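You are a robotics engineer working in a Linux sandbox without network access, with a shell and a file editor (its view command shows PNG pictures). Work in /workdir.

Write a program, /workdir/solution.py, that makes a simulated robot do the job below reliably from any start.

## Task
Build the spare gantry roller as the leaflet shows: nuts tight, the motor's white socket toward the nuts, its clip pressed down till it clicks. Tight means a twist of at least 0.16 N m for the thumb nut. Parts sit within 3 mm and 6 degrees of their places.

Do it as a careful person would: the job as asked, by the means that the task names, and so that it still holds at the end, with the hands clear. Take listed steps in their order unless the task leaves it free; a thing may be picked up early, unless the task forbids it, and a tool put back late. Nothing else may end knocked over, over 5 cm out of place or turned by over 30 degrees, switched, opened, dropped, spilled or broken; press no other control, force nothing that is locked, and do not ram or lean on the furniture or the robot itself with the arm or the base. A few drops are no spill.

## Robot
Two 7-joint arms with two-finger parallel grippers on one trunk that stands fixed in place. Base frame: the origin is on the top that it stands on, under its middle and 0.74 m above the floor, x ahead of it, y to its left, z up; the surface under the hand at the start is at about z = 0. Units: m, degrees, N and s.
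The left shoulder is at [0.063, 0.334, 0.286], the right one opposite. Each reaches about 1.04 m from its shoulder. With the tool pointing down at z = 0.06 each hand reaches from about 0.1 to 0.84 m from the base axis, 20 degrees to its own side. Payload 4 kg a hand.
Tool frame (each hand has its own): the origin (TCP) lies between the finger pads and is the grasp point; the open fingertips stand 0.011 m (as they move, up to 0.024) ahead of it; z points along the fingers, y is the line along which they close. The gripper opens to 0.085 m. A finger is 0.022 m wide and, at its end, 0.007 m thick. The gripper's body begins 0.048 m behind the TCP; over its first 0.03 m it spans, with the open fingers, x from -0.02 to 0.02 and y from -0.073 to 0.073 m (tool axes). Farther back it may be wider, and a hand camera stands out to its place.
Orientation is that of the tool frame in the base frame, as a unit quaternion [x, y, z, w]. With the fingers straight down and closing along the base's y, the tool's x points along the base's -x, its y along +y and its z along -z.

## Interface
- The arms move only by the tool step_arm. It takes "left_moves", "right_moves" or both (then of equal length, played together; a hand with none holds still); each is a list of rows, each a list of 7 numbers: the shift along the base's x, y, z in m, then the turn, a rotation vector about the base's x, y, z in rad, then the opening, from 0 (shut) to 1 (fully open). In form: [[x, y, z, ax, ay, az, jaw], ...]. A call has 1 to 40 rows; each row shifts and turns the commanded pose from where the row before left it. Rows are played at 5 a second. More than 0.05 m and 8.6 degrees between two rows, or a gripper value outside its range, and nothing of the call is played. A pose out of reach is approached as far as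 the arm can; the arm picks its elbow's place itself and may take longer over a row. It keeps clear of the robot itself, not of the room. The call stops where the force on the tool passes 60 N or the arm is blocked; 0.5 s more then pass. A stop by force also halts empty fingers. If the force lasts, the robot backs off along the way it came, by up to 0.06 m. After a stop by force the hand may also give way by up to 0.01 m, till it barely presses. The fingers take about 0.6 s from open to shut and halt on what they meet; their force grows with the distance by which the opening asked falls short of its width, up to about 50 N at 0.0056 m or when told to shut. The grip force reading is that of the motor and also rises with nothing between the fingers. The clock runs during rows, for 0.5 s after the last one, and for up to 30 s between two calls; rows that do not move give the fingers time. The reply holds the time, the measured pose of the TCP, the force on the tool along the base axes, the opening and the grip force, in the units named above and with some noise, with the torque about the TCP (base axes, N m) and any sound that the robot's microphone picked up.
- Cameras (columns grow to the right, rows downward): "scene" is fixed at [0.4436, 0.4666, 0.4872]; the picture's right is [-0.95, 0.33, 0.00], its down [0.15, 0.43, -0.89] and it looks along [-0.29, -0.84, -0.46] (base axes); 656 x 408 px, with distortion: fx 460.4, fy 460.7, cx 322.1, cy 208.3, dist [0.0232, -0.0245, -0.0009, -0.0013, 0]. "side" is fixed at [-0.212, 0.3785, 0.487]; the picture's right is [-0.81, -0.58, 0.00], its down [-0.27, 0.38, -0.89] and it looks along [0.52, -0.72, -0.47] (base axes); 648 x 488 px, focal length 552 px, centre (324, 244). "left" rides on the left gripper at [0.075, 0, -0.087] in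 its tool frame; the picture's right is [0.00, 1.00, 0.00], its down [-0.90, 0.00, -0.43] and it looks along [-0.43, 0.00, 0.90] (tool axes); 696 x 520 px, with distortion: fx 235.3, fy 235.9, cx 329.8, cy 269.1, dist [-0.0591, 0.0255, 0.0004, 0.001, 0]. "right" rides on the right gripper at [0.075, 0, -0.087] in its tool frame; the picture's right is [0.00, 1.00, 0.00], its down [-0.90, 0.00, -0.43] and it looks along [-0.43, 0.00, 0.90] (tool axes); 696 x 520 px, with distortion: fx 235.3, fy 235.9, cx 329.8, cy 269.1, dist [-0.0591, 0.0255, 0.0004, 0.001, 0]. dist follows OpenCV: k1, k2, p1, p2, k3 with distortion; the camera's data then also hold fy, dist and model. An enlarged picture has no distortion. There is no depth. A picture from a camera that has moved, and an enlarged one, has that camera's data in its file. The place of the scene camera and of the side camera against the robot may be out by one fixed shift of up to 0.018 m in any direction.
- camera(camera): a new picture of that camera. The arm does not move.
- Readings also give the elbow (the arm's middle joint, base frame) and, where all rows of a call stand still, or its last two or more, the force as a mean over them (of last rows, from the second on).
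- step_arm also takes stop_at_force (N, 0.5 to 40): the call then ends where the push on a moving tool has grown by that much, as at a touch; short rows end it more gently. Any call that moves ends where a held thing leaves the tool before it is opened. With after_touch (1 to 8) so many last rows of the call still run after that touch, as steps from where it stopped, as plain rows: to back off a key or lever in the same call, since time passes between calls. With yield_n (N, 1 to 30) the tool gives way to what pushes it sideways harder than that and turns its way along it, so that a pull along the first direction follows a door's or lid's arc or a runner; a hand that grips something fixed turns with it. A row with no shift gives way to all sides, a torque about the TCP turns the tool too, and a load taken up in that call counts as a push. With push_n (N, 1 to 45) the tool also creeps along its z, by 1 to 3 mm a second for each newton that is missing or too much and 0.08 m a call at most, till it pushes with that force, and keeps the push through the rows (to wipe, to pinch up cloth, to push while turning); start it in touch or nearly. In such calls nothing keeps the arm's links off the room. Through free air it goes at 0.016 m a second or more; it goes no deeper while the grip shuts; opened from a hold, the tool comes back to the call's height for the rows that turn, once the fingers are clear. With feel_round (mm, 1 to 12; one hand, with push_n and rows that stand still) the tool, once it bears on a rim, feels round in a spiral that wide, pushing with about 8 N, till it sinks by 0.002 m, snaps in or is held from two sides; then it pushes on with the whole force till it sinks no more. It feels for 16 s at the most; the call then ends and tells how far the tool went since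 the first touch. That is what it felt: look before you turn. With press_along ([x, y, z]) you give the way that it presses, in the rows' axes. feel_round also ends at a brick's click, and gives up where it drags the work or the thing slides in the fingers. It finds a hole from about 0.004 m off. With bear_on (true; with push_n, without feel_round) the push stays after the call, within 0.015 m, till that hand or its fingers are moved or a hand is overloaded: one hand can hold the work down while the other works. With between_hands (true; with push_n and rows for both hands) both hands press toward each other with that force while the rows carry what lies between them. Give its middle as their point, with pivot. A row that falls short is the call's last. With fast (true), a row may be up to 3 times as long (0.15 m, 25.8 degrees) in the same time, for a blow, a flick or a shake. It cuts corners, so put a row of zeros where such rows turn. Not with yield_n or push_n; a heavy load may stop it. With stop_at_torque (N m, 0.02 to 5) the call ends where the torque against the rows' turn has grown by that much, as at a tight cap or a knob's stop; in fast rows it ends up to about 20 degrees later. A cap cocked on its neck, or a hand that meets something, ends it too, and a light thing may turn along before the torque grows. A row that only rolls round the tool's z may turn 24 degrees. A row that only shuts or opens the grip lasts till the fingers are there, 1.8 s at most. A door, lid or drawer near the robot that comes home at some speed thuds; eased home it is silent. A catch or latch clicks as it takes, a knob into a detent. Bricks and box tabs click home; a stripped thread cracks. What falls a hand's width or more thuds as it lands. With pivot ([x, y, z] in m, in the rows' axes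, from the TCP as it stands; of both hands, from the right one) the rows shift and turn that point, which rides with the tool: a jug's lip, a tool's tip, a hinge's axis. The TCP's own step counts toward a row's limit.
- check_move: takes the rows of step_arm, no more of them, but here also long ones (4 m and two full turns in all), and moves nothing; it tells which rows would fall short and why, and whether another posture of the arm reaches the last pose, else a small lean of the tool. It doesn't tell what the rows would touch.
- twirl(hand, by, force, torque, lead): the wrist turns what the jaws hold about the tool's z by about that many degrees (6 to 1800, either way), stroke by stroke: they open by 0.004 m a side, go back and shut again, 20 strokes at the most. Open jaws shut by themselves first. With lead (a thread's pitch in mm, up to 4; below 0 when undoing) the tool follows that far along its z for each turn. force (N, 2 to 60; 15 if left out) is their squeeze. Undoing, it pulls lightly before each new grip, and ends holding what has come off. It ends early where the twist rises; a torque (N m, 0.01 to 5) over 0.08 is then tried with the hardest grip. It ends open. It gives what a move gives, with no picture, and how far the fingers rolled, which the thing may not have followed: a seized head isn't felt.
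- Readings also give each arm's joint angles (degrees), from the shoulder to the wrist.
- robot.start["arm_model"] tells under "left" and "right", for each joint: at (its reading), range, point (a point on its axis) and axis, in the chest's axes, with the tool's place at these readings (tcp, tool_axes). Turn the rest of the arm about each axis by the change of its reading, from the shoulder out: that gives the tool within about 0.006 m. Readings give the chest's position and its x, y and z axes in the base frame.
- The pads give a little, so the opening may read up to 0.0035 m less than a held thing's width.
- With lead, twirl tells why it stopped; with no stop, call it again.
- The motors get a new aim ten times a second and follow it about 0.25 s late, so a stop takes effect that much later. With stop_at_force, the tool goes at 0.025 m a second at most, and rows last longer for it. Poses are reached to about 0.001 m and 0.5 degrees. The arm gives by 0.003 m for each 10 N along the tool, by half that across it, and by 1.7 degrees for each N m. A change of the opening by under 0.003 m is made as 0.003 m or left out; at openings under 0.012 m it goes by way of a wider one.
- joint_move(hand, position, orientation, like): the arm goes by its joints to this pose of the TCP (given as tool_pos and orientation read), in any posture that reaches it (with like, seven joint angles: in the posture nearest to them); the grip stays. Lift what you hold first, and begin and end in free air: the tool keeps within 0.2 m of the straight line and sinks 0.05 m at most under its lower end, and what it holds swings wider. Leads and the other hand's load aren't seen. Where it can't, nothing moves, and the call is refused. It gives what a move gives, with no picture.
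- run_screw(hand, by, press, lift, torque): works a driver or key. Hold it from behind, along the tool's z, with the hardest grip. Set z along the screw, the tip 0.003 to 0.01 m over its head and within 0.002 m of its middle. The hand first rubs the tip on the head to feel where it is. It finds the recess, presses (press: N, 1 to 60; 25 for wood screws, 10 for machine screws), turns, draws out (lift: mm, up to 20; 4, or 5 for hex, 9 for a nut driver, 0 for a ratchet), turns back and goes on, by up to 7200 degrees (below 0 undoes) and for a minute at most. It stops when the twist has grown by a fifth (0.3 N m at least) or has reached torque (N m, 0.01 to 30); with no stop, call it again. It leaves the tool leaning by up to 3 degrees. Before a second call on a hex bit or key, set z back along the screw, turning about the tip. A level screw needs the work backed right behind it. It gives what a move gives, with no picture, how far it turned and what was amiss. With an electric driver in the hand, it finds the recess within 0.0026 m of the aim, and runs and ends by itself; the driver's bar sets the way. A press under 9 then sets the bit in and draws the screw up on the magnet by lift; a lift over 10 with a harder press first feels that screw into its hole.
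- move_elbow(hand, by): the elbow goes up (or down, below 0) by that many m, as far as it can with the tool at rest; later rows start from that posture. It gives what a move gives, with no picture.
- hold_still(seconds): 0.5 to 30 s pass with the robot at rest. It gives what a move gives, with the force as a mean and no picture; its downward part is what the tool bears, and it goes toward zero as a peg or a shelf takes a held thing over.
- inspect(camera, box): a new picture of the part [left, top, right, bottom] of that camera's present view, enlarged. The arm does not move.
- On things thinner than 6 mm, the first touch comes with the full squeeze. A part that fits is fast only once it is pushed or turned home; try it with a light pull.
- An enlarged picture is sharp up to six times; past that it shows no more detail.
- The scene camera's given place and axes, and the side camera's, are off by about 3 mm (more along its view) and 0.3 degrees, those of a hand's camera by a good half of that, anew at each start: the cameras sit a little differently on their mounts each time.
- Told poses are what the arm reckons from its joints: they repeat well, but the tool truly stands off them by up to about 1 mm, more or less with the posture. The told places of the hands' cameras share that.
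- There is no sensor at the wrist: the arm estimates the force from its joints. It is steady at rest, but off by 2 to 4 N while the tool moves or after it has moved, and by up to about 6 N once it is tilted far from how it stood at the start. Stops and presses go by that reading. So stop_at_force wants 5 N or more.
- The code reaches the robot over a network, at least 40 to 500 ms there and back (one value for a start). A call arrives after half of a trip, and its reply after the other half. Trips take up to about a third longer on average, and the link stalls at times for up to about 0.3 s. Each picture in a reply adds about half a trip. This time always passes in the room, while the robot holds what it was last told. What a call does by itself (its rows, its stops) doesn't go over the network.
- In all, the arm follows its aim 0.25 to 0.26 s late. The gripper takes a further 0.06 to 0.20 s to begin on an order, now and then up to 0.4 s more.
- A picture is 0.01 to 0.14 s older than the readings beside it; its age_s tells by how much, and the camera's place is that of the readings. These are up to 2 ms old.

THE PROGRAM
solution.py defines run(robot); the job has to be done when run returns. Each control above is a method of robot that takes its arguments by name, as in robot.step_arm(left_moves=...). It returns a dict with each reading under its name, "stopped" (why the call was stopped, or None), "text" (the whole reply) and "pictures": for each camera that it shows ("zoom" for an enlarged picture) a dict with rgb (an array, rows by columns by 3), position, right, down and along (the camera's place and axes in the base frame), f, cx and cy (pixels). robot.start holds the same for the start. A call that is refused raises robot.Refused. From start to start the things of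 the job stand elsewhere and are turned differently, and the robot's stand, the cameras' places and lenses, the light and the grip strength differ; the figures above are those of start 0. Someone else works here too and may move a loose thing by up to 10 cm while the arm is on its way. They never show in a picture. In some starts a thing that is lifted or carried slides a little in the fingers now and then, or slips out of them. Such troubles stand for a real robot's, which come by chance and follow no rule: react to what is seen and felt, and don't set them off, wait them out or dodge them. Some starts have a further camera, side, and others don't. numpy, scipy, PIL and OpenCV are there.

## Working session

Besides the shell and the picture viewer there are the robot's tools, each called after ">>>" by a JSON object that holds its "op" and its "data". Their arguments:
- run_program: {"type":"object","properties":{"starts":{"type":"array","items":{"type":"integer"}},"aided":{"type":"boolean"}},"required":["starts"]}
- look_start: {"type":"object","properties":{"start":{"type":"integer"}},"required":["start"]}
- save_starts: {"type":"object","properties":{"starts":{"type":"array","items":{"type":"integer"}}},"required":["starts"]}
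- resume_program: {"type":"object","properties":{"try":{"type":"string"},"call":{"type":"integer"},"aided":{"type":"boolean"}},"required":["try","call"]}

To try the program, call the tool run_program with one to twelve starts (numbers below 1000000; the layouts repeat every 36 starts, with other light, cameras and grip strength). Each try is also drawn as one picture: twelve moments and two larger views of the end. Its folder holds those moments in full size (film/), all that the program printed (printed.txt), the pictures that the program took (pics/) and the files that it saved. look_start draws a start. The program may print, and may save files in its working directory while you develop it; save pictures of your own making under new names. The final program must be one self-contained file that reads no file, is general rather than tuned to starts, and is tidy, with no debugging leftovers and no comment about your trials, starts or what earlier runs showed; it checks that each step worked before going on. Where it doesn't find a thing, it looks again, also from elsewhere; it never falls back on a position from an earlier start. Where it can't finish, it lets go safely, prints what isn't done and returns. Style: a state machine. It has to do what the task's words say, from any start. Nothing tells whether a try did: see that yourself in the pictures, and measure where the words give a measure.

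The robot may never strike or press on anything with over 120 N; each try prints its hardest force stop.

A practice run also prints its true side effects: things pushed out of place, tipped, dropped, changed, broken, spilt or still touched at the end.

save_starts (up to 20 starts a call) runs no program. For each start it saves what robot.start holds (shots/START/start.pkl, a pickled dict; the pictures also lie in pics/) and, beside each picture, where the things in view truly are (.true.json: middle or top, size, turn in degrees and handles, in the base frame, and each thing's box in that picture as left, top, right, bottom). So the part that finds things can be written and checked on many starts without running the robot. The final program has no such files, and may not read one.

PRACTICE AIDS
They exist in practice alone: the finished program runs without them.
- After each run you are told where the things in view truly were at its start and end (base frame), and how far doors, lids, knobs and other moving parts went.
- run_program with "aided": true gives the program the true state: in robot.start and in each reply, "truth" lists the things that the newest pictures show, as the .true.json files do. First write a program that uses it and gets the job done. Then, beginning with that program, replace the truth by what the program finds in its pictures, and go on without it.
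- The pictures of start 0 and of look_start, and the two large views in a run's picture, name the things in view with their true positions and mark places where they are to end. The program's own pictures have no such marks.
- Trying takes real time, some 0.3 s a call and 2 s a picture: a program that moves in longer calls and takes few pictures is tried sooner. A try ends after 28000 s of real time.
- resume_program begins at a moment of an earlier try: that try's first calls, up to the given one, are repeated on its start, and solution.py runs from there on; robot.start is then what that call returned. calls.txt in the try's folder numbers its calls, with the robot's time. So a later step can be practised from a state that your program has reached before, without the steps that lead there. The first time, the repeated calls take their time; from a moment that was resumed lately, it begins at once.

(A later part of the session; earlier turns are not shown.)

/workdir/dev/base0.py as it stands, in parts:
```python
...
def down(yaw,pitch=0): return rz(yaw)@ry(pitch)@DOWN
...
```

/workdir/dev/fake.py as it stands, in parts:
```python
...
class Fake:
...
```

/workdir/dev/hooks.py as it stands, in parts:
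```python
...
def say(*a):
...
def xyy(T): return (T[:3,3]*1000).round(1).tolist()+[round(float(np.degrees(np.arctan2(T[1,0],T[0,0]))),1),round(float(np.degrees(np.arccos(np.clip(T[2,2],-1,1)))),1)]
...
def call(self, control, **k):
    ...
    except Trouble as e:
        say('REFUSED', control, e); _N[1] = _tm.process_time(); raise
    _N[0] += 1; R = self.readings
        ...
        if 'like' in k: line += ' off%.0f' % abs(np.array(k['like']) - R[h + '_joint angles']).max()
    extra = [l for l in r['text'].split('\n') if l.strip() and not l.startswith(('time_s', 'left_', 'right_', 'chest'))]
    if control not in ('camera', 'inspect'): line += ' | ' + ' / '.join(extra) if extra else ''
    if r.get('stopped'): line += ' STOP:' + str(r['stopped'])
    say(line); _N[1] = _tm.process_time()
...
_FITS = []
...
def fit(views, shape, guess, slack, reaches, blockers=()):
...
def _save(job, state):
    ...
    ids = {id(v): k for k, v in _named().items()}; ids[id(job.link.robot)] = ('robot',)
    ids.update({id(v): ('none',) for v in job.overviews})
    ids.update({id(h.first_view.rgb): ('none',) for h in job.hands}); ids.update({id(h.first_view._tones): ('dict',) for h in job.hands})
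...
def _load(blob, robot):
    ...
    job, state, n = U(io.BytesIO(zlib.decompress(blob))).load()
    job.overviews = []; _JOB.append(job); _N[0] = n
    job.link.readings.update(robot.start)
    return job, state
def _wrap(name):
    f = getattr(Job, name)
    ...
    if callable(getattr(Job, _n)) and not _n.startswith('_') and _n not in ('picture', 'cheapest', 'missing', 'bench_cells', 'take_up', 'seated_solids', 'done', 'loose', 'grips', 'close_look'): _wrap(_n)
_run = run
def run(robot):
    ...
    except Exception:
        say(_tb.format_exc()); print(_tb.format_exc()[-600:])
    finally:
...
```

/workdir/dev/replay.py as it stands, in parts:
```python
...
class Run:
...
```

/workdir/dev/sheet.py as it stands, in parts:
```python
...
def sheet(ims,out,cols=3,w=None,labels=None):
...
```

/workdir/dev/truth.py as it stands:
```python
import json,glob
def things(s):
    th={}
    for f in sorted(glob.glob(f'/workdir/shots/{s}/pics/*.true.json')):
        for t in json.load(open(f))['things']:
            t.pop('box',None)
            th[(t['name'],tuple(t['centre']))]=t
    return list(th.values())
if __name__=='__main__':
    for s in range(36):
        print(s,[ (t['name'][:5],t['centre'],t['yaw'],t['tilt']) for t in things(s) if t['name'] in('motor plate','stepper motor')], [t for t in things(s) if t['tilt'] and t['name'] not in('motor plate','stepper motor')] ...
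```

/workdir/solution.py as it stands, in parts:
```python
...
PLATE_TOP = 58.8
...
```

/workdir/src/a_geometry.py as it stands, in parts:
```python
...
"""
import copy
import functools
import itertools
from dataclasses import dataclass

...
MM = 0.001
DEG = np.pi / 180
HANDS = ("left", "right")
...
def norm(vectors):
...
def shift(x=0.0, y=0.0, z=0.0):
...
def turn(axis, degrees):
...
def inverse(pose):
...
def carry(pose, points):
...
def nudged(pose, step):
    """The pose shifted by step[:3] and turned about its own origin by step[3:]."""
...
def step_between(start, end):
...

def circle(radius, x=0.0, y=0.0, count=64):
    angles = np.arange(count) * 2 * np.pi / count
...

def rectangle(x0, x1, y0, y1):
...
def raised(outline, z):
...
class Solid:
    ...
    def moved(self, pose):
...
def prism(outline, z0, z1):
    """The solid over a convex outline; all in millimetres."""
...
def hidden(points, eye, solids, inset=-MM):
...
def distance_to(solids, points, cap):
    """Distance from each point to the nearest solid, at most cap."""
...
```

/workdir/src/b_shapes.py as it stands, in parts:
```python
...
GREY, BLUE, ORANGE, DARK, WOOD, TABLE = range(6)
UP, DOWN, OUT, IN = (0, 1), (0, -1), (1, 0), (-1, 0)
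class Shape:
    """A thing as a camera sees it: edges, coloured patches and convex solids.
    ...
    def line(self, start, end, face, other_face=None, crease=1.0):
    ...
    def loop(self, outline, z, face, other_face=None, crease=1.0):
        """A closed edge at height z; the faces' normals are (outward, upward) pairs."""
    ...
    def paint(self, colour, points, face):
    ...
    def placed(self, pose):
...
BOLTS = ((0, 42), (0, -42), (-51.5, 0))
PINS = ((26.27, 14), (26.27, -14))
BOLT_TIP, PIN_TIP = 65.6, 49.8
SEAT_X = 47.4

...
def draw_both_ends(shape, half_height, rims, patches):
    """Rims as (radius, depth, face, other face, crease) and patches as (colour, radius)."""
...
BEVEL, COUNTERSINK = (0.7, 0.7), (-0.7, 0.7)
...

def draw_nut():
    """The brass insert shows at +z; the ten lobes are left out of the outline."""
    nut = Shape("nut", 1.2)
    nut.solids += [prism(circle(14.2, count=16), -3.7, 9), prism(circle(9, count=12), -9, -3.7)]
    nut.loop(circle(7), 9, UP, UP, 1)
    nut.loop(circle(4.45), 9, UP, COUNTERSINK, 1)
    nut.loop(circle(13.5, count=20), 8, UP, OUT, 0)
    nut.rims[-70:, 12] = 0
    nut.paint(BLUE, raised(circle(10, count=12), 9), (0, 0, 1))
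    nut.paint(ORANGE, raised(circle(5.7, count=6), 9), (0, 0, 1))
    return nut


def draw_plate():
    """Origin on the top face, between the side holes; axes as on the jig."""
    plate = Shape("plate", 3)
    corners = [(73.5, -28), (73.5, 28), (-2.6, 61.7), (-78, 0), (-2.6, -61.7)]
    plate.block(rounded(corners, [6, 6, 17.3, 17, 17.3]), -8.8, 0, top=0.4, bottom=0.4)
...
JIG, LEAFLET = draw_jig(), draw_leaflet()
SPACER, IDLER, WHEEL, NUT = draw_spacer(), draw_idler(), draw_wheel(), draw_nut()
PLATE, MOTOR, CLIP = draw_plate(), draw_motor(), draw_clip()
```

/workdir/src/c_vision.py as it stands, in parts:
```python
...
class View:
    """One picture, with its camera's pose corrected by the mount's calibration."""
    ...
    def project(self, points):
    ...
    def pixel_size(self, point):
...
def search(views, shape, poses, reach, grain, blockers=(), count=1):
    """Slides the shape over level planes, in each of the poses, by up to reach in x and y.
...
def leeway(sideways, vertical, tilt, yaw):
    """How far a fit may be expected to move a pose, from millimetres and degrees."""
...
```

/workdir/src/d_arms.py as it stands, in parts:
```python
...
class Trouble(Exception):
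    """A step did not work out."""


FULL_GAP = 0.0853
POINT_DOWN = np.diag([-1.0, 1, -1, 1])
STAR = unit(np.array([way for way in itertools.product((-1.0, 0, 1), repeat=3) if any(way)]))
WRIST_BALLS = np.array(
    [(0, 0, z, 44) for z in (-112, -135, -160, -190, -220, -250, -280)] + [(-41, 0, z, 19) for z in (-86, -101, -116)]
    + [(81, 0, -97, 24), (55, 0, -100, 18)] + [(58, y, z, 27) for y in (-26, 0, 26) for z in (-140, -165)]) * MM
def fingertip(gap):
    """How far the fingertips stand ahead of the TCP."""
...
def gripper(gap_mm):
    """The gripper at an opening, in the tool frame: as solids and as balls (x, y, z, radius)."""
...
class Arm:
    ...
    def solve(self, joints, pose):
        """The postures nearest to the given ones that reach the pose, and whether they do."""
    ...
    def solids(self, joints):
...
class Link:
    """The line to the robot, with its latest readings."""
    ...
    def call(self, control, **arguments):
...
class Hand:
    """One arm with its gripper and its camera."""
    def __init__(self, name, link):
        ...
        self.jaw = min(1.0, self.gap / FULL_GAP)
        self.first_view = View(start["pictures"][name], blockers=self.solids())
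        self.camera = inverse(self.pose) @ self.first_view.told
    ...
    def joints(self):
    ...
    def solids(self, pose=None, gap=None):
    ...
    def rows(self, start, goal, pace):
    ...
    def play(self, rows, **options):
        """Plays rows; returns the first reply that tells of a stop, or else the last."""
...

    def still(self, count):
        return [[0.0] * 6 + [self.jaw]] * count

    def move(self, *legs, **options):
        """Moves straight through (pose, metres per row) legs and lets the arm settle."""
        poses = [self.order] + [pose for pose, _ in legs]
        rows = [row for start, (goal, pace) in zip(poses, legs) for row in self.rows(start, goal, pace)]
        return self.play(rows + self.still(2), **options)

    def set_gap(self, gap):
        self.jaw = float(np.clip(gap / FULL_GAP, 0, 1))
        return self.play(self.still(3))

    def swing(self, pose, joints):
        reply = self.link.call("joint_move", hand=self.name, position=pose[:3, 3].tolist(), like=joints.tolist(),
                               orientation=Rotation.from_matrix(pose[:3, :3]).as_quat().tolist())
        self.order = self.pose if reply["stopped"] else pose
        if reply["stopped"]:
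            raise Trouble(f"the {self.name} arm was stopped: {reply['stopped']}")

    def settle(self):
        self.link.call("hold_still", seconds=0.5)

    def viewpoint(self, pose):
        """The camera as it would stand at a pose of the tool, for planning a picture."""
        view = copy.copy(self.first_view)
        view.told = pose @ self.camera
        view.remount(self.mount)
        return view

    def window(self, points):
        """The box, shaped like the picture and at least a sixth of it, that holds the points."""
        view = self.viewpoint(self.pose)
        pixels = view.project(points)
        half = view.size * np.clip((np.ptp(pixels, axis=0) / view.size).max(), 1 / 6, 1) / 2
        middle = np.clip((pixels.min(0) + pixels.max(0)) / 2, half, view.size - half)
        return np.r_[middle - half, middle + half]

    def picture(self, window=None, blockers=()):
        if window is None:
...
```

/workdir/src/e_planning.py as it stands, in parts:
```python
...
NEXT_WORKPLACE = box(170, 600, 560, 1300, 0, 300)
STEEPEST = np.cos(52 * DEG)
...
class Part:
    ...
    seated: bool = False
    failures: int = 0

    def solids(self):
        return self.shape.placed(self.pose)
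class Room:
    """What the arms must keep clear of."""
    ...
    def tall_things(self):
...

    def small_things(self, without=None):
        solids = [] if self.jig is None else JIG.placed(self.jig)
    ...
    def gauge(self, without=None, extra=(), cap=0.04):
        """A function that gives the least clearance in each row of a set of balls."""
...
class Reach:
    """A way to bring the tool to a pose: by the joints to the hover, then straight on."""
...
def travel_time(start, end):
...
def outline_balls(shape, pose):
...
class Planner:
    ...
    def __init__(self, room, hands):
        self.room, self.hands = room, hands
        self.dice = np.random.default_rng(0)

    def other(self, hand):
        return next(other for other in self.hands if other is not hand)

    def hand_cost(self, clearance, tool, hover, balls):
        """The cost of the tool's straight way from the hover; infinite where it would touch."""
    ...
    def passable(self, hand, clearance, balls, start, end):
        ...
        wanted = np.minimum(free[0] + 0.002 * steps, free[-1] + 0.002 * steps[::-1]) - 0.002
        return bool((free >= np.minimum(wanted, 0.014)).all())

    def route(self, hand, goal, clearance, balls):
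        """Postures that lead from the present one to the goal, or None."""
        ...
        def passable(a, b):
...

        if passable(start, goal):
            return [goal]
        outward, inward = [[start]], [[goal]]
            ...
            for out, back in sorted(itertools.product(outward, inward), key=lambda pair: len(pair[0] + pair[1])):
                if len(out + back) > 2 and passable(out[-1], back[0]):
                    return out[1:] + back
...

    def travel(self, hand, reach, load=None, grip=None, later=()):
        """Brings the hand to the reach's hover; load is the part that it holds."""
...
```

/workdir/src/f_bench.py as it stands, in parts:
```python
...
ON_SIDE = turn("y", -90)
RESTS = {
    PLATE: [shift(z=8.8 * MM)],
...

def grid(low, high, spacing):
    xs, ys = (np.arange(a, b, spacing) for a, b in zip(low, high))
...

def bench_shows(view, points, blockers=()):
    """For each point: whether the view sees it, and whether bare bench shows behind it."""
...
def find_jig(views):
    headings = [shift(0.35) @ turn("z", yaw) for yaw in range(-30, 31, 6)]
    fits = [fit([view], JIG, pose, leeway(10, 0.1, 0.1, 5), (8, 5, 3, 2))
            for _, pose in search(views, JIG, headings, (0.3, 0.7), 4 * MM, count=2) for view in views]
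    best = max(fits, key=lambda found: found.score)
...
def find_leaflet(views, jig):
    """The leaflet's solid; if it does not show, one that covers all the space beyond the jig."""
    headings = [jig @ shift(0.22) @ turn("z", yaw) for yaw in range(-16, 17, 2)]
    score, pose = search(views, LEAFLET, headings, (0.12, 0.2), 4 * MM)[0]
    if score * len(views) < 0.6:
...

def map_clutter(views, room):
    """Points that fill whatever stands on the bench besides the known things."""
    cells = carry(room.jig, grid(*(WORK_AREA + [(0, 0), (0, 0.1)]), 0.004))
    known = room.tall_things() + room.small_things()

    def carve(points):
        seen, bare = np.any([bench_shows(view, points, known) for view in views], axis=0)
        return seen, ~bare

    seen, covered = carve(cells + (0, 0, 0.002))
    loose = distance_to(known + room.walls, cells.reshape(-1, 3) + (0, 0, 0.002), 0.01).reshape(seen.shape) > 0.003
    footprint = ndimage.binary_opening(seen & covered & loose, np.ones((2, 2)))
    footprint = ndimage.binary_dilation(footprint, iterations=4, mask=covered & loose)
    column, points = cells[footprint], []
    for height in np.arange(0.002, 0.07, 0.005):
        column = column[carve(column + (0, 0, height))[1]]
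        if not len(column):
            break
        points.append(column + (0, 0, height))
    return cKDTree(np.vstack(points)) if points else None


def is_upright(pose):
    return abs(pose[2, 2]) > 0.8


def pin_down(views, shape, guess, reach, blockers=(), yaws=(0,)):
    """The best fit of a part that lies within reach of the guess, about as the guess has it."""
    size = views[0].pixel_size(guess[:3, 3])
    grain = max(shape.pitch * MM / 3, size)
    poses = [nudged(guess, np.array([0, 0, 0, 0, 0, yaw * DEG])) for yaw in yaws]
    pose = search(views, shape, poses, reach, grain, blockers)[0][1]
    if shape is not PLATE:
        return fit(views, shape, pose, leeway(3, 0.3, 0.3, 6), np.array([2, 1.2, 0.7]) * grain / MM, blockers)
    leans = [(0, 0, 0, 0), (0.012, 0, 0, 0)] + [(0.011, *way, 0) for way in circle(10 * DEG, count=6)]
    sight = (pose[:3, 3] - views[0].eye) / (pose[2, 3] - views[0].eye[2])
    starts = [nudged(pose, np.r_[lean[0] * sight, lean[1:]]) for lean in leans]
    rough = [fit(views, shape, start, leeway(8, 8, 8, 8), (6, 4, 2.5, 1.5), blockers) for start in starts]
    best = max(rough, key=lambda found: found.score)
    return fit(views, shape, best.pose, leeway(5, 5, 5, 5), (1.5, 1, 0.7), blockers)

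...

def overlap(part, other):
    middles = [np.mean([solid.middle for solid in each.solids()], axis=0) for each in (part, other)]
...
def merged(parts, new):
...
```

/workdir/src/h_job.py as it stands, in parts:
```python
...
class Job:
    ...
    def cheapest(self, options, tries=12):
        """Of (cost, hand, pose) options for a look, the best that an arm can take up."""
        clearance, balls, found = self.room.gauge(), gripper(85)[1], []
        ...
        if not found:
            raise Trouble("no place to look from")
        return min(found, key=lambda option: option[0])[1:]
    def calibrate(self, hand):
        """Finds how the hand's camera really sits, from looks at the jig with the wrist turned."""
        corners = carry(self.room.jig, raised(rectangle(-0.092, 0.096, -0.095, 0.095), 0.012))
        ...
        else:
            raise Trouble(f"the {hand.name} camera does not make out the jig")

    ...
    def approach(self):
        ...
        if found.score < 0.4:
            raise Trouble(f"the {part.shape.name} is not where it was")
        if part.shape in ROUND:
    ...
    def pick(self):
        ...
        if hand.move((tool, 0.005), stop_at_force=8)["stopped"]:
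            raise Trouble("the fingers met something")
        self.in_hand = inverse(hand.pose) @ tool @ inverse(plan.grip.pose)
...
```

>>> {"op": "run_program", "data": {"starts": [5,3]}}

```text
start 5: the program ran to its end; ended at 163 s after 69 calls; force stops 0; side effects: none; picture: runs/011_start5/film.png
truly, at the start (base frame, m): spacer middle [0.363, 0.226, 0.005], turned 53.0 degrees; spacer middle [0.259, 0.275, 0.005], turned 108.0 degrees; grooved wheel middle [0.365, 0.093, 0.007], turned -179.0 degrees; spacer middle [0.243, 0.092, 0.005], turned 38.0 degrees; spacer middle [0.253, 0.155, 0.005], turned -24.0 degrees; grooved wheel middle [0.44, 0.049, 0.007], turned -112.0 degrees; spacer middle [0.094, -0.021, 0.005], turned -122.0 degrees; spacer middle [0.46, 0.229, 0.005], turned 25.0 degrees; grooved wheel middle [0.186, 0.271, 0.007], turned -114.0 degrees; belt idler middle [0.126, 0.041, 0.006], turned -102.0 degrees; belt idler middle [0.219, 0.194, 0.006], turned 160.0 degrees; motor plate middle [0.334, -0.209, 0.02], turned -99.0 degrees; stepper motor middle [0.45, -0.383, 0.038], turned -167.0 degrees; thumb nut middle [0.405, -0.152, 0.009], turned 56.0 degrees; thumb nut middle [0.168, -0.042, 0.009], turned -165.0 degrees; thumb nut middle [0.448, -0.25, 0.009], turned 74.0 degrees
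truly, at the end (base frame, m): spacer middle [0.363, 0.226, 0.005], turned 53.0 degrees; spacer middle [0.259, 0.275, 0.005], turned 108.0 degrees; grooved wheel middle [0.365, 0.093, 0.007], turned -179.0 degrees; spacer middle [0.243, 0.092, 0.005], turned 38.0 degrees; spacer middle [0.253, 0.155, 0.005], turned -24.0 degrees; grooved wheel middle [0.44, 0.049, 0.007], turned -112.0 degrees; spacer middle [0.094, -0.021, 0.005], turned -122.0 degrees; spacer middle [0.46, 0.229, 0.005], turned 25.0 degrees; grooved wheel middle [0.186, 0.271, 0.007], turned -114.0 degrees; belt idler middle [0.134, -0.017, 0.006], turned -104.0 degrees; belt idler middle [0.307, -0.016, 0.037], turned 130.0 degrees; motor plate middle [0.334, -0.209, 0.02], turned -99.0 degrees; stepper motor middle [0.45, -0.383, 0.038], turned -167.0 degrees; thumb nut middle [0.405, -0.152, 0.009], turned 56.0 degrees; thumb nut middle [0.168, -0.042, 0.009], turned -165.0 degrees; thumb nut middle [0.448, -0.25, 0.009], turned 74.0 degrees
Traceback (most recent call last):
  File "solution.py", line 1762, in run
    try: _run(robot)
         ~~~~^^^^^^^
  File "solution.py", line 1659, in run
    state = state()
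  File "solution.py", line 1746, in g
    try: return f(self, *a, **k)
                ~^^^^^^^^^^^^^^^
  File "solution.py", line 1590, in pick
    raise Trouble("the fingers did not get the part")
<run_path>.Trouble: the fingers did not get the part

start 3: the program ran to its end; ended at 442 s after 216 calls; force stops 0; side effects: ro high1 is still touched; picture: runs/011_start3/film.png
truly, at the start (base frame, m): spacer middle [0.462, 0.136, 0.005], turned -115.0 degrees; spacer middle [0.427, 0.062, 0.005], turned -155.0 degrees; grooved wheel middle [0.222, 0.114, 0.007], turned 111.0 degrees; spacer middle [0.046, 0.132, 0.005], turned 176.0 degrees; spacer middle [0.059, 0.258, 0.005], turned 132.0 degrees; grooved wheel middle [0.309, 0.229, 0.007], turned 157.0 degrees; spacer middle [0.178, -0.1, 0.005], turned -132.0 degrees; spacer middle [0.248, 0.166, 0.005], turned -14.0 degrees; grooved wheel middle [0.334, 0.352, 0.007], turned 64.0 degrees; belt idler middle [0.425, 0.201, 0.006], turned -166.0 degrees; belt idler middle [0.079, 0.055, 0.006], turned -67.0 degrees; motor plate middle [0.375, -0.2, 0.019], turned 14.0 degrees; stepper motor middle [0.245, -0.52, 0.038], turned -109.0 degrees; thumb nut middle [0.518, -0.405, 0.009], turned -84.0 degrees; thumb nut middle [0.181, -0.291, 0.009], turned 17.0 degrees; thumb nut middle [0.266, -0.311, 0.009], turned -158.0 degrees
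truly, at the end (base frame, m): spacer middle [0.281, -0.072, 0.021], turned -146.0 degrees; spacer middle [0.281, 0.012, 0.021], turned -169.0 degrees; grooved wheel middle [0.281, 0.012, 0.033], turned 95.0 degrees; spacer middle [0.281, -0.072, 0.045], turned -83.0 degrees; spacer middle [0.059, 0.258, 0.075], turned 131.0 degrees; grooved wheel middle [0.281, -0.072, 0.033], turned 127.0 degrees; spacer middle [0.23, -0.03, 0.021], turned -115.0 degrees; spacer middle [0.281, 0.012, 0.045], turned -22.0 degrees; grooved wheel middle [0.23, -0.03, 0.033], turned -11.0 degrees; belt idler middle [0.307, -0.016, 0.037], turned 143.0 degrees; belt idler middle [0.307, -0.044, 0.037], turned 8.0 degrees; motor plate middle [0.375, -0.2, 0.019], turned 14.0 degrees; stepper motor middle [0.245, -0.52, 0.038], turned -109.0 degrees; thumb nut middle [0.518, -0.405, 0.009], turned -84.0 degrees; thumb nut middle [0.181, -0.291, 0.009], turned 17.0 degrees; thumb nut middle [0.266, -0.311, 0.009], turned -158.0 degrees
~~~~~~~~~~^^^^^^^^^^^^^^^^^^^^^^^^^^^^^^^^^^^^
  File "solution.py", line 877, in swing
    reply = self.link.call("joint_move", hand=self.name, position=pose[:3, 3].tolist(), like=joints.tolist(),
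                           orientation=Rotation.from_matrix(pose[:3, :3]).as_quat().tolist())
  File "solution.py", line 1674, in call
    try: r = _call(self, control, **k)
             ~~~~~^^^^^^^^^^^^^^^^^^^^
  File "solution.py", line 808, in call
    raise Trouble(f"{control} was refused: {refusal}") from refusal
<run_path>.Trouble: joint_move was refused: it found no way there; nothing moved
```

```bash
cd /workdir; for r in runs/011* runs/012*; do echo $r; grep -E "^(plan|seat err|TROUBLE|rough|seated)" $r/log.txt | cut -c1-200 | tail -12; done
```

```text
runs/011_start3
seat err [-0.314  -0.0609 -0.5073 -0.1447 -0.0592  0.0594] entry 0.03989811206465589
seated [-51.4, 0.1, 33.0, -165.1, 0.7] 0.76 0.86
plan spacer [248.4, 167.0, 4.7, 0.3, 0.0] left pitch -15 cost 20.6 pick 0.1 place 12.8 [ 33.  23.   4. 128. -13.  42. -19.] [ 47.  32.   1. 105. -14.  54. -37.]
rough [-0.4624  0.1144 -0.2188  0.0254 -0.867   0.0622] 0.58 held [-0.384   0.1156 -0.1284 -0.0149 -0.4476  0.0051] 0.58 jig [-0.3019 -0.3772 -0.3983  0.1175 -0.1027  0.0164] 0.69 0.59
seat err [ 0.0759 -0.1234 -0.0581  0.2422 -0.1021  0.0351] entry 0.025948964630434
seated [0.8, 41.6, 45.4, -179.9, 0.9] 0.69 0.77
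plan spacer [47.0, 131.8, 5.0, 0.3, 0.0] left pitch -30 cost 25.9 pick 1.3 place 12.7 [ 69.  27.   4. 132. -25.  49. -14.] [ 46.  29.   4. 122. -65.  31. -60.]
rough [-1.0889  0.6923  0.0748  0.3155 -0.811   0.1093] 0.6 held [-1.0808  0.6015  0.0298  0.2481 -0.4317  0.0243] 0.59 jig [-0.2713 -0.6304  0.1519  0.0327  0.0194 -0.0226] 0.71 0.7
seat err [ 0.0921 -0.0407 -0.1442  0.1776  0.0889  0.0757] entry 0.02543887237496016
seated [-0.1, -42.0, 45.3, -105.0, 0.5] 0.77 0.74
plan spacer [59.2, 257.8, 4.7, 0.0, 0.0] left pitch -45 cost 38.3 pick 6.3 place 12.8 [ 52.  43. -37. 133.  16.  57. -30.] [74. 58.  0. 67. 11. 99. 13.]
TROUBLE in bring : joint_move was refused: it found no way there; nothing moved
runs/011_start5
plan idler [217.5, 193.9, 6.0, -0.0, 0.1] right pitch 0 cost 12.7 pick 2.0 place 4.8 [ 45.  59. -59.  80.  52.  70. 146.] [ 34.  30. -25. 111.  18.  42. 156.]
rough [ 0.473   0.5633 -1.0495  1.2846 -0.837  -0.1021] 0.68 held [-0.3156 -0.2772  0.2851 -0.0531 -0.0679  0.0021] 0.74 jig [-0.1511  0.0867  0.0793  0.043   0.0818  0.0104] 0.79 0.89
seat err [-0.2594 -0.0547 -0.033  -0.1239 -0.2319 -0.0949] entry 0.01874291780388769
seated [26.1, 14.4, 36.7, 45.2, 1.0] 0.83 0.87
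plan idler [124.8, 40.5, 5.9, 0.5, 0.2] right pitch 0 cost 12.0 pick 3.6 place 4.7 [ 80.  27.  -0. 117.  -0.  36.  86.] [ 49.  26.  -0. 116.   0.  38.  56.]
TROUBLE in pick : the fingers did not get the part
runs/012*grep: runs/012*/log.txt: No such file or directory
```

```bash
cd /workdir; tail -48 runs/011_start3/log.txt | head -20 | cut -c1-190; ls runs/011_start3 | tr '\n' ' '; grep -E "^(rough)" runs/011_start3/log.txt | cut -c1-220;  grep -B6 TROUBLE runs/011_start5/log.txt | cut -c1-170
```

```text
== pick
#212 t434.4 cpu0.1 step_arm left  5rows d[ -0.8   1.3 -45.1] jaw28.0 -> [ 61.1 249.4  51.9] F[-0.2, 1.0, 4.7] gap28.0 gf0 q[ 56  50 -31 134  20  49 -32] | left joints allow a turn about the 
#213 t436.5 cpu0.0 step_arm left {'stop_at_force': 8} 7rows d[  0.    0.  -24.5] jaw28.0 -> [ 61.  248.6  26.8] F[-1.0, -0.3, 2.6] gap28.0 gf0 q[ 58  55 -28 134  23  45 -33] | left joints al
#214 t438.2 cpu0.0 step_arm left  3rows d[0. 0. 0.] jaw0.0 -> [ 60.9 248.7  26.9] F[-1.1, -0.4, 2.7] gap14.7 gf37 q[ 58  55 -28 134  23  45 -33] | left joints allow a turn about the tool's z
#215 t440.8 cpu0.0 step_arm left  9rows d[ 0.  0. 70.] jaw0.0 -> [ 61.2 248.5  97.1] F[-2.0, 1.3, 2.3] gap14.7 gf36 q[ 53  42 -36 134  15  56 -29] | left joints allow a turn about the tool's
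== bring
REFUSED joint_move joint_move was refused: it found no way there; nothing moved
TROUBLE in bring : joint_move was refused: it found no way there; nothing moved
Traceback (most recent call last):
  File "solution.py", line 806, in call
    reply = getattr(self.robot, control)(**arguments)
Refused: it found no way there; nothing moved

The above exception was the direct cause of the following exception:

calls.txt cp_106_choose.z cp_114_aim.z cp_122_choose.z cp_131_aim.z cp_139_choose.z cp_147_aim.z cp_155_choose.z cp_163_aim.z cp_171_choose.z cp_181_aim.z cp_189_choose.z cp_199_aim.z cp_207_choose.z cp_39_choose.z cp_48_aim.z cp_56_choose.z cp_66_aim.z cp_74_choose.z cp_82_aim.z cp_90_choose.z cp_98_aim.z dump.pkl film film.png log.txt pics printed.txt solution.py rough [-1.4921  1.6325 -2.7959  1.8267  0.3755 -0.1029] 0.74 held [-0.3578 -0.2678 -0.0644  0.1743 -0.4996  0.0672] 0.77 jig [-0.1922 -0.3165 -0.3646  0.0399 -0.0538  0.0286] 0.74 0.81
rough [-1.909  -3.2436 -2.3523  2.1619 -0.3833 -0.0287] 0.61 held [-0.6046  1.6931 -0.199   0.261   0.1779 -0.0039] 0.8 jig [-0.3979 -0.7251  0.0383  0.1251 -0.0139 -0.0238] 0.77 0.92
rough [-1.3913  0.6888 -0.9746  0.2123 -0.5031  0.104 ] 0.37 held [-0.9921  0.6471 -0.3919 -0.0474 -0.4168 -0.0452] 0.36 jig [-0.353  -0.1193 -0.4625  0.0686 -0.0989 -0.018 ] 0.74 0.63
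rough [-1.3059  0.3513 -1.4279 -0.1056 -0.4885 -0.1014] 0.4 held [-0.7935  0.3642 -0.6678  0.0084 -0.4002 -0.0103] 0.39 jig [-0.6904 -0.2171 -0.3666  0.1274 -0.0906 -0.0024] 0.7 0.64
rough [-0.8499  0.0095 -1.2569  0.2977 -0.6133  0.1101] 0.31 held [-0.3886  0.1183 -0.5431  0.2584 -0.455   0.0006] 0.3 jig [-0.3126 -0.1864 -0.3762 -0.0173 -0.0733 -0.0091] 0.69 0.96
rough [-0.8619  0.0059 -1.0505  0.1257  1.9817 -0.0959] 0.75 held [-0.5693 -0.0578 -0.5789 -0.1572  0.9947 -0.1936] 0.74 jig [-0.1157  0.0273 -0.4556  0.0231 -0.0612  0.0331] 0.78 0.7
rough [-1.2321  0.1131 -0.6382 -0.0327  2.3326  0.8944] 0.74 held [-1.0446  0.1849 -0.3552 -0.1733  1.3088  0.0791] 0.73 jig [-0.3377 -0.2893 -0.0835  0.1406 -0.0802  0.0254] 0.72 0.68
rough [-1.8506 -0.1047 -0.9967 -0.782   1.9936 -0.0487] 0.75 held [-1.5534  0.0268 -0.509  -0.5398  0.9451 -0.0349] 0.75 jig [-0.5698 -0.0613 -0.3039  0.1007 -0.0102 -0.0158] 0.69 0.83
rough [-0.4624  0.1144 -0.2188  0.0254 -0.867   0.0622] 0.58 held [-0.384   0.1156 -0.1284 -0.0149 -0.4476  0.0051] 0.58 jig [-0.3019 -0.3772 -0.3983  0.1175 -0.1027  0.0164] 0.69 0.59
rough [-1.0889  0.6923  0.0748  0.3155 -0.811   0.1093] 0.6 held [-1.0808  0.6015  0.0298  0.2481 -0.4317  0.0243] 0.59 jig [-0.2713 -0.6304  0.1519  0.0327  0.0194 -0.0226] 0.71 0.7
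#66 t156.2 cpu0.0 inspect right
seen idler [125.2, 39.5, 5.8, -0.6, 0.3] [0.83 0.99 1.  ]
== pick
#67 t158.7 cpu0.0 step_arm right  5rows d[  0.4  -1.  -45.6] jaw30.0 -> [125.   39.3  49.4] F[-0.1, 0.1, -0.3] gap29.6 gf0 q[ 79  33  -1 119   1  28  84] | right joints a
#68 t161.0 cpu0.0 step_arm right {'stop_at_force': 8} 7rows d[ -0.    0.  -24.5] jaw30.0 -> [124.8  39.6  25.9] F[0.4, -0.4, 0.0] gap29.6 gf0 q[ 79  37  -1 120   2  24  8
#69 t162.9 cpu0.0 step_arm right  3rows d[0. 0. 0.] jaw0.0 -> [124.9  39.6  24.9] F[-0.4, -0.6, -0.2] gap0.0 gf45 q[ 79  37  -1 120   2  24  84] | right joints allow a tu
TROUBLE in pick : the fingers did not get the part
```

```bash
cd /workdir
python - <<'E'
import sys; sys.path.insert(0,'dev')
from lib import *
S=pickle.load(open('runs/007_start15/shots.pkl','rb'))
print(type(S),len(S), S[22].keys() if hasattr(S[22],'keys') else type(S[22]))
ims=[]
for n in (22,23,24,25,26):
    p=S[n]; p=p if 'rgb' in p else [x for x in p.values() if isinstance(x,dict) and 'rgb' in x][0]
    ims.append((255*(p['rgb']/255)**0.75).astype(np.uint8))
sheet(ims,'view/a.png',3,w=600)
z={}
for n in range(36):
    for t in things(n): z.setdefault(t['name'],set()).add((round(t['centre'][2],3),round(t['tilt'])))
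for k,v in z.items(): print(k,sorted(v) if len(v)<8 else len(v))
E
```

```text
<class 'list'> 50 dict_keys(['position', 'right', 'down', 'along', 'f', 'cx', 'cy', 'age_s', 'rgb', 'tag', 'hand', 'tool'])
spacer [(0.005, 0)]
grooved wheel [(0.007, 0)]
belt idler [(0.006, 0)]
motor plate 21
stepper motor [(0.024, 90), (0.038, 0)]
thumb nut [(0.009, 0)]
```

View /workdir/view/a.png

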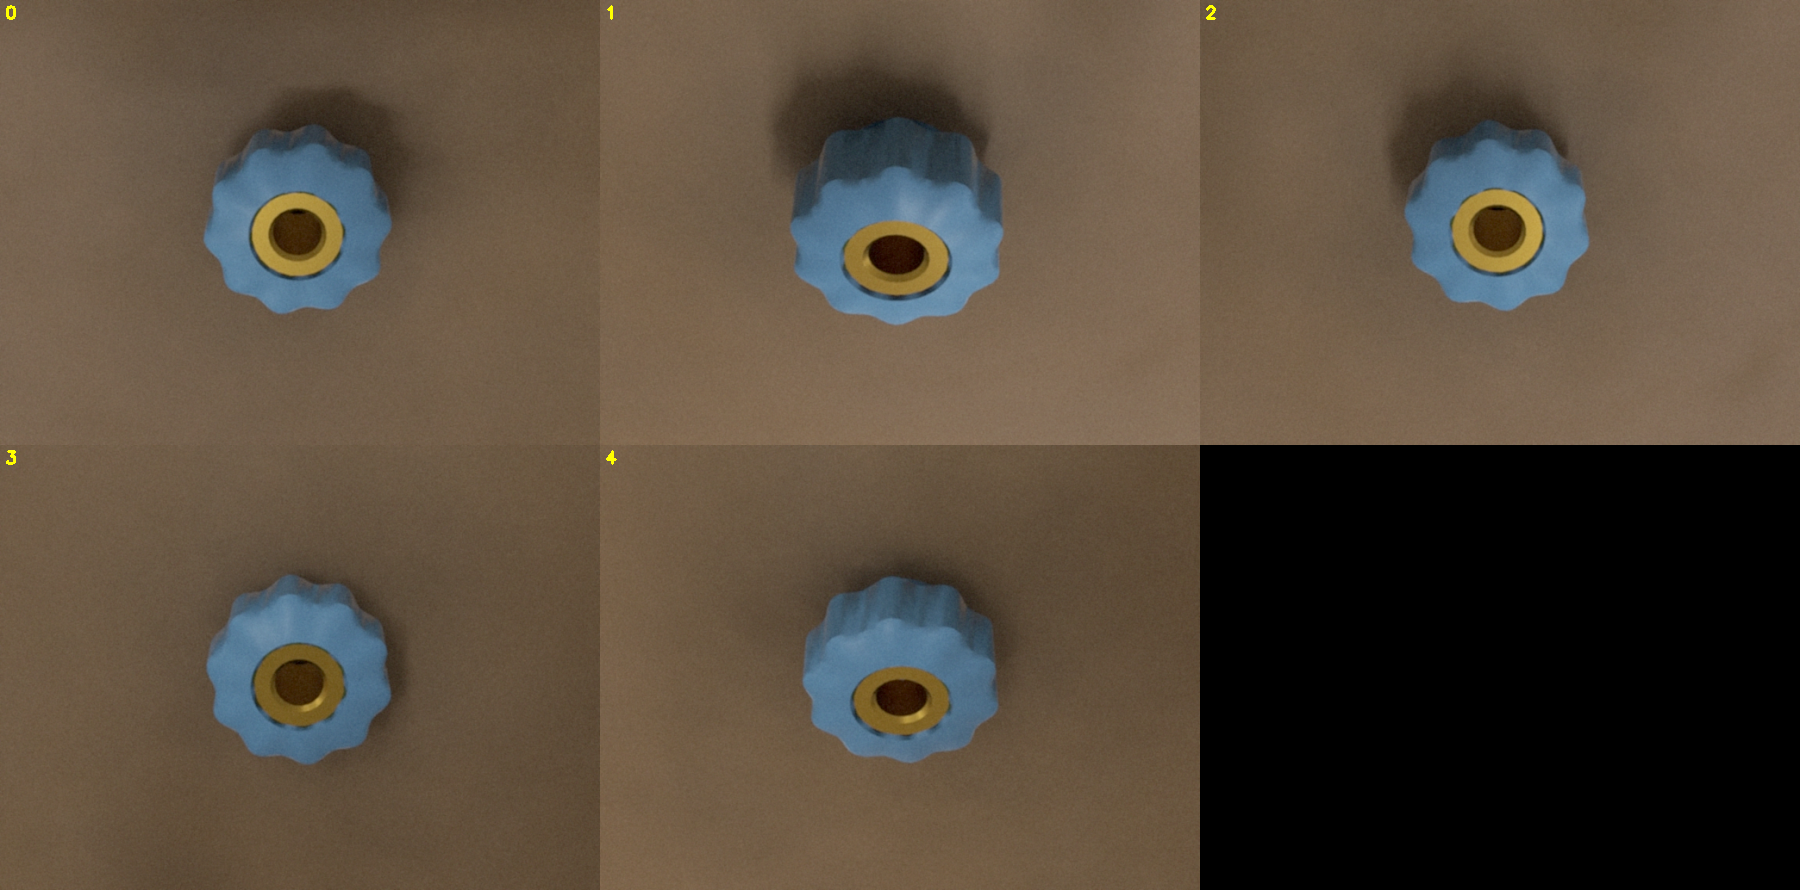

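```bash
cd /workdir && python - <<'E'
def edit(p, *pairs):
    s=open(p).read()
    for a,b in pairs:
        assert a in s, (p,a)
        s=s.replace(a,b)
    open(p,'w').write(s)
def between(p,a,b):
    s=open(p).read(); i=s.index(a); return s[i:s.index(b,i)] if b else s[i:]

edit('src/a_geometry.py', ('''def circle(radius''','''def despun(pose, like):
    """The pose, turned about its own z until its x comes nearest to the other pose's."""
    return pose @ turn("z", np.arctan2(like[:3, 0] @ pose[:3, 1], like[:3, 0] @ pose[:3, 0]) / DEG)


def circle(radius'''))

edit('src/b_shapes.py', (between('src/b_shapes.py','def draw_nut','def draw_plate'), '''def draw_nut():
    """The knob with its ten lobes is at +z, the narrow boss at -z."""
    nut = Shape("nut", 1.2)
    nut.solids += [prism(circle(14, count=16), -3.2, 8.5), prism(circle(9, count=12), -9, -3.2)]
    lobes = circle(13.5 - 0.72 * np.cos(np.arange(120) * np.pi / 6), count=120)
    nut.loop(lobes, 8, UP, OUT, 0.1)
    nut.loop(lobes, -3.7, DOWN, OUT, 0.1)
    nut.loop(circle(9), -9, DOWN, OUT, 0.2)
    draw_both_ends(nut, 9, [(7, 0, UP, UP, 1), (4.45, 0, UP, COUNTERSINK, 1)], [(ORANGE, 5.7)])
    nut.paint(BLUE, raised(circle(10, count=12), 9), (0, 0, 1))
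    nut.paint(BLUE, raised(circle(11.5, count=12), -3.7), (0, 0, -1))
    for face in raised(circle(1, count=8), 0):
        nut.paint(BLUE, [13.5 * face + (0, 0, 2)], face)
    return nut


'''), ('BOLT_TIP, PIN_TIP = 65.6, 49.8\nSEAT_X = 47.4','BOLT_TIP, PIN_TIP = 65.6, 49.8\nSEAT_X, PLATE_TOP = 47.4, 58.8'))

edit('src/d_arms.py', ('''    """A step did not work out."""
''','''    """A step did not work out."""


class Refusal(Trouble):
    """The robot would not make a move."""
'''), ('raise Trouble(f"{control} was refused','raise Refusal(f"{control} was refused'),
(between('src/d_arms.py','    def still(self','    def viewpoint'), '''    def still(self, count):
        return [[0.0] * 6 + [self.jaw]] * count

    def through(self, legs):
        poses = [self.order] + [pose for pose, _ in legs]
        return [row for start, (goal, pace) in zip(poses, legs) for row in self.rows(start, goal, pace)]

    def check(self, reply):
        if reply["stopped"]:
            raise Trouble(f"the {self.name} arm was stopped: {reply['stopped']}")

    def move(self, *legs):
        """Moves straight through (pose, metres per row) legs."""
        self.check(self.play(self.through(legs)))

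    def feel(self, *legs, force=6):
        """Moves likewise, but slowly and only up to a touch; tells whether there was one."""
        reply = self.play(self.through(legs) + self.still(1), stop_at_force=force)
        if "as much as was asked" in (reply["stopped"] or ""):
            return True
        self.check(reply)
        if norm(step_between(self.order, self.pose)[:3]) > 3 * MM:
            raise Trouble(f"the {self.name} arm fell short")
        return False

    def set_gap(self, gap):
        self.jaw = float(np.clip(gap / FULL_GAP, 0, 1))
        self.play(self.still(2))

    def swing(self, pose, joints):
        reply = self.link.call("joint_move", hand=self.name, position=pose[:3, 3].tolist(), like=joints.tolist(),
                               orientation=Rotation.from_matrix(pose[:3, :3]).as_quat().tolist())
        self.order = self.pose if reply["stopped"] else pose
        self.check(reply)

    def settle(self):
        self.link.call("hold_still", seconds=0.5)

'''))

edit('src/e_planning.py', ('''    failures: int = 0

''','''    tried: list = field(default_factory=list)    # poses of the tool that have failed with it

'''), ('''    def small_things(self''','''    def seated_things(self):
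        return [solid for part in self.parts if part.seated for solid in part.solids()]

    def small_things(self'''),
('''np.minimum(wanted, 0.014)''','''np.minimum(wanted, 0.012)'''),
('''    def route(self, hand, goal, clearance, balls):''','''    def route(self, hand, goal, clearance, balls, roundabout=False):'''),
('''        if passable(start, goal):
''','''        if not roundabout and passable(start, goal):
'''),
('''if len(out + back) > 2 and passable''','''if not roundabout and len(out + back) > 2 and passable'''),
(between('src/e_planning.py','    def travel(self',None), '''    def back_away(self, hand, clearance, balls):
        """A short straight move into the freest space above the hand."""
        ways = 0.07 * STAR[STAR[:, 2] > 0.1]
        centres = carry(hand.order, balls[:, :3])
        free = np.array([clearance(centres + share * ways[:, None], balls[:, 3]) for share in (0.15, 0.4, 0.7, 1)])
        merit = np.where(free.min(0) > 0, free.sum(0) + 0.1 * ways[:, 2], -1)
        if merit.max() > 0:
            hand.move((shift(*ways[merit.argmax()]) @ hand.order, 0.02))

    def travel(self, hand, reach, load=None, in_hand=None, later=()):
        """Brings the hand to the reach's hover; load is the part that it holds, at in_hand."""
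        balls = gripper(round(hand.gap / MM))[1]
        if load is not None:
            balls = np.vstack([balls, outline_balls(load.shape, in_hand)])
        idle = self.other(hand)
        low = hand.arm.solve(reach.joints[None], reach.tool)[0]
        stops = [hand.joints, reach.joints, low[0], *later]
        postures = np.vstack([np.linspace(a, b, 8) for a, b in zip(stops, stops[1:])])
        for attempt in range(3):
            with contextlib.suppress(Refusal):
                self.make_way(idle, hand, postures, (0.02, 0.07, 0.12)[attempt])
            clearance = self.room.gauge(load, idle.arm.solids(idle.joints))
            route = self.route(hand, reach.joints, clearance, balls, roundabout=attempt == 2)
            with contextlib.suppress(Refusal):
                if route:
                    return self.follow(hand, route, reach.hover)
            if hand.pose[2, 3] < 0.25:
                self.back_away(hand, clearance, balls)
        raise Trouble(f"no clear route for the {hand.name} arm")
'''))
edit('src/a_geometry.py', ('import copy\n','import contextlib\nimport copy\n'), ('import dataclass','import dataclass, field'))

p='src/f_bench.py'
edit(p, (between(p,'RESTS = {','def grid'), '''ON_HEAD = turn("x", 180)
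RESTS = {
    PLATE: [shift(z=8.8 * MM)],
    MOTOR: [shift(z=28 * MM), shift(z=20.9 * MM) @ ON_SIDE @ turn("z", 180)],
    CLIP: [shift(z=9.9 * MM) @ ON_SIDE],
    WHEEL: [shift(z=7 * MM)],
    NUT: [shift(z=9 * MM)],
    IDLER: [shift(z=6 * MM)],
    SPACER: [shift(z=5 * MM)],
}
FALLEN = {
    PLATE: [],
    MOTOR: [shift(z=20.9 * MM) @ ON_SIDE @ turn("z", roll) for roll in (90, -90)] + [shift(z=48 * MM) @ ON_HEAD],
    CLIP: [np.eye(4)],
    WHEEL: [shift(z=16.9 * MM) @ ON_SIDE],
    NUT: [shift(z=13.6 * MM) @ ON_SIDE, shift(z=9 * MM) @ ON_HEAD],
    IDLER: [shift(z=9 * MM) @ ON_SIDE],
    SPACER: [shift(z=8 * MM) @ ON_SIDE],
}


'''),
(between(p,'def map_clutter','def overlap'), '''def map_clutter(views, room):
    """Points that fill whatever stands on the bench besides the known things."""
    cells = carry(room.jig, grid(*(WORK_AREA + [(0, 0), (0, 0.1)]), 0.004))
    small = room.small_things()
    known = room.tall_things() + small

    def carve(points):
        seen, bare = np.any([bench_shows(view, points, known) for view in views], axis=0)
        return seen, ~bare

    def before_known_thing(view, points):
        behind = view.eye + (points - view.eye) * view.eye[2] / (view.eye[2] - points[:, 2:])
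        return sees(view, points, known) & hidden(behind, view.eye, small, 2 * MM)

    seen, covered = carve(cells + (0, 0, 0.002))
    loose = distance_to(known + room.walls, cells.reshape(-1, 3) + (0, 0, 0.002), 0.01).reshape(seen.shape) > 0.003
    loose &= cells[..., 0] > -0.03
    footprint = ndimage.binary_opening(seen & covered & loose, np.ones((2, 2)))
    footprint = ndimage.binary_dilation(footprint, iterations=4, mask=covered & loose)
    column, points = cells[footprint], []
    for height in np.arange(0.002, 0.06, 0.005):
        column = column[carve(column + (0, 0, height))[1]]
        if height > 0.015:
            column = column[~np.any([before_known_thing(view, column + (0, 0, height)) for view in views], axis=0)]
        if not len(column):
            break
        points.append(column + (0, 0, height))
    return cKDTree(np.vstack(points)) if points else None


def is_upright(pose):
    return abs(pose[2, 2]) > 0.8


def headings(shape, pose, step):
    """The turns about the vertical, so many degrees apart, that make a part look different."""
    if shape in ROUND and is_upright(pose):
        return np.arange(0, 36 if shape is NUT else 1, step)
    return np.arange(0, 360 if shape in (PLATE, MOTOR, CLIP, NUT) else 180, step)


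def best_of(fits):
    return max(fits, key=lambda found: found.score)


def loose_fit(view, shape, pose, blockers, lifts, leans):
    """The best fit from starts at other heights along the line of sight, and at other leans."""
    sight = (pose[:3, 3] - view.eye) / (pose[2, 3] - view.eye[2])
    starts = [nudged(pose, np.r_[lift * MM * sight, lean * DEG, 0]) for lift in lifts for lean in leans]
    reaches = np.array([2, 1.3, 0.8, 0.5]) * shape.pitch
    best = best_of(fit([view], shape, start, leeway(8, 8, 8, 8), reaches, blockers) for start in starts)
    return fit([view], shape, best.pose, leeway(5, 5, 5, 5), (1.5, 1, 0.7), blockers)


def pin_down(view, shape, guess, reach, blockers=()):
    """The best fit of a part that lies within reach of the guess, about as the guess has it."""
    grain = max(shape.pitch * MM / 3, view.pixel_size(guess[:3, 3]))
    if shape in ROUND and is_upright(guess):
        yaws = headings(shape, guess, 6)
    else:
        quarters = (0, 90, 180, 270) if shape is MOTOR and is_upright(guess) else (0,)
        yaws = [quarter + yaw for quarter in quarters for yaw in (-6, -3, 0, 3, 6)]
    poses = [nudged(guess, np.array([0, 0, 0, 0, 0, yaw * DEG])) for yaw in yaws]
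    pose = search([view], shape, poses, reach, grain, blockers)[0][1]
    if shape is PLATE:
        return loose_fit(view, shape, pose, blockers, (0, 11), np.vstack([(0, 0), circle(10, count=5)]))
    return fit([view], shape, pose, leeway(3, 0.3, 0.3, 6), np.array([2, 1.2, 0.7]) * grain / MM, blockers)


def recognise(view, shapes, room, fallen=False, level=0.0):
    """The parts of these shapes that the view shows lying loose: on the bench, or at a level on the jig."""
    cells = carry(room.jig, grid((-0.09, -0.09), (0.1, 0.1), 0.02) if level else grid(*WORK_AREA, 0.02)).reshape(-1, 3)
    cells = cells[sees(view, cells + (0, 0, level))] + (0, 0, level)
    if not len(cells):
        return []
    middle, reach = (cells.min(0) + cells.max(0)) / 2, np.ptp(cells[:, :2], axis=0) / 2 + 0.01
    blockers = room.seated_things()
    barred = room.tall_things() + room.walls + JIG.placed(room.jig) + blockers
    parts = []
    for shape in shapes:
        for rest in RESTS[shape] + FALLEN[shape] * fallen:
            poses = [shift(*middle) @ turn("z", yaw) @ rest for yaw in headings(shape, rest, 12)]
            grain = (1 if shape in ROUND else 2) * MM
            for score, pose in search([view], shape, poses, reach, grain, blockers, STOCK[shape] + 2):
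                if score > 0.3 and distance_to(barred, pose[None, :3, 3], 0.01)[0] > 0:
                    found = pin_down(view, shape, pose, 4 * grain, blockers)
                    if found.score > 0.4:
                        parts = merged(parts, Part(shape, found.pose, found.score))
        if shape not in (IDLER, SPACER):
            blockers = blockers + [solid for part in parts if part.shape is shape for solid in part.solids()]
    return parts


'''))
E
cat > src/g_grips.py <<'E'


# ---------------------------------------------------------------- grips and the leaflet's steps

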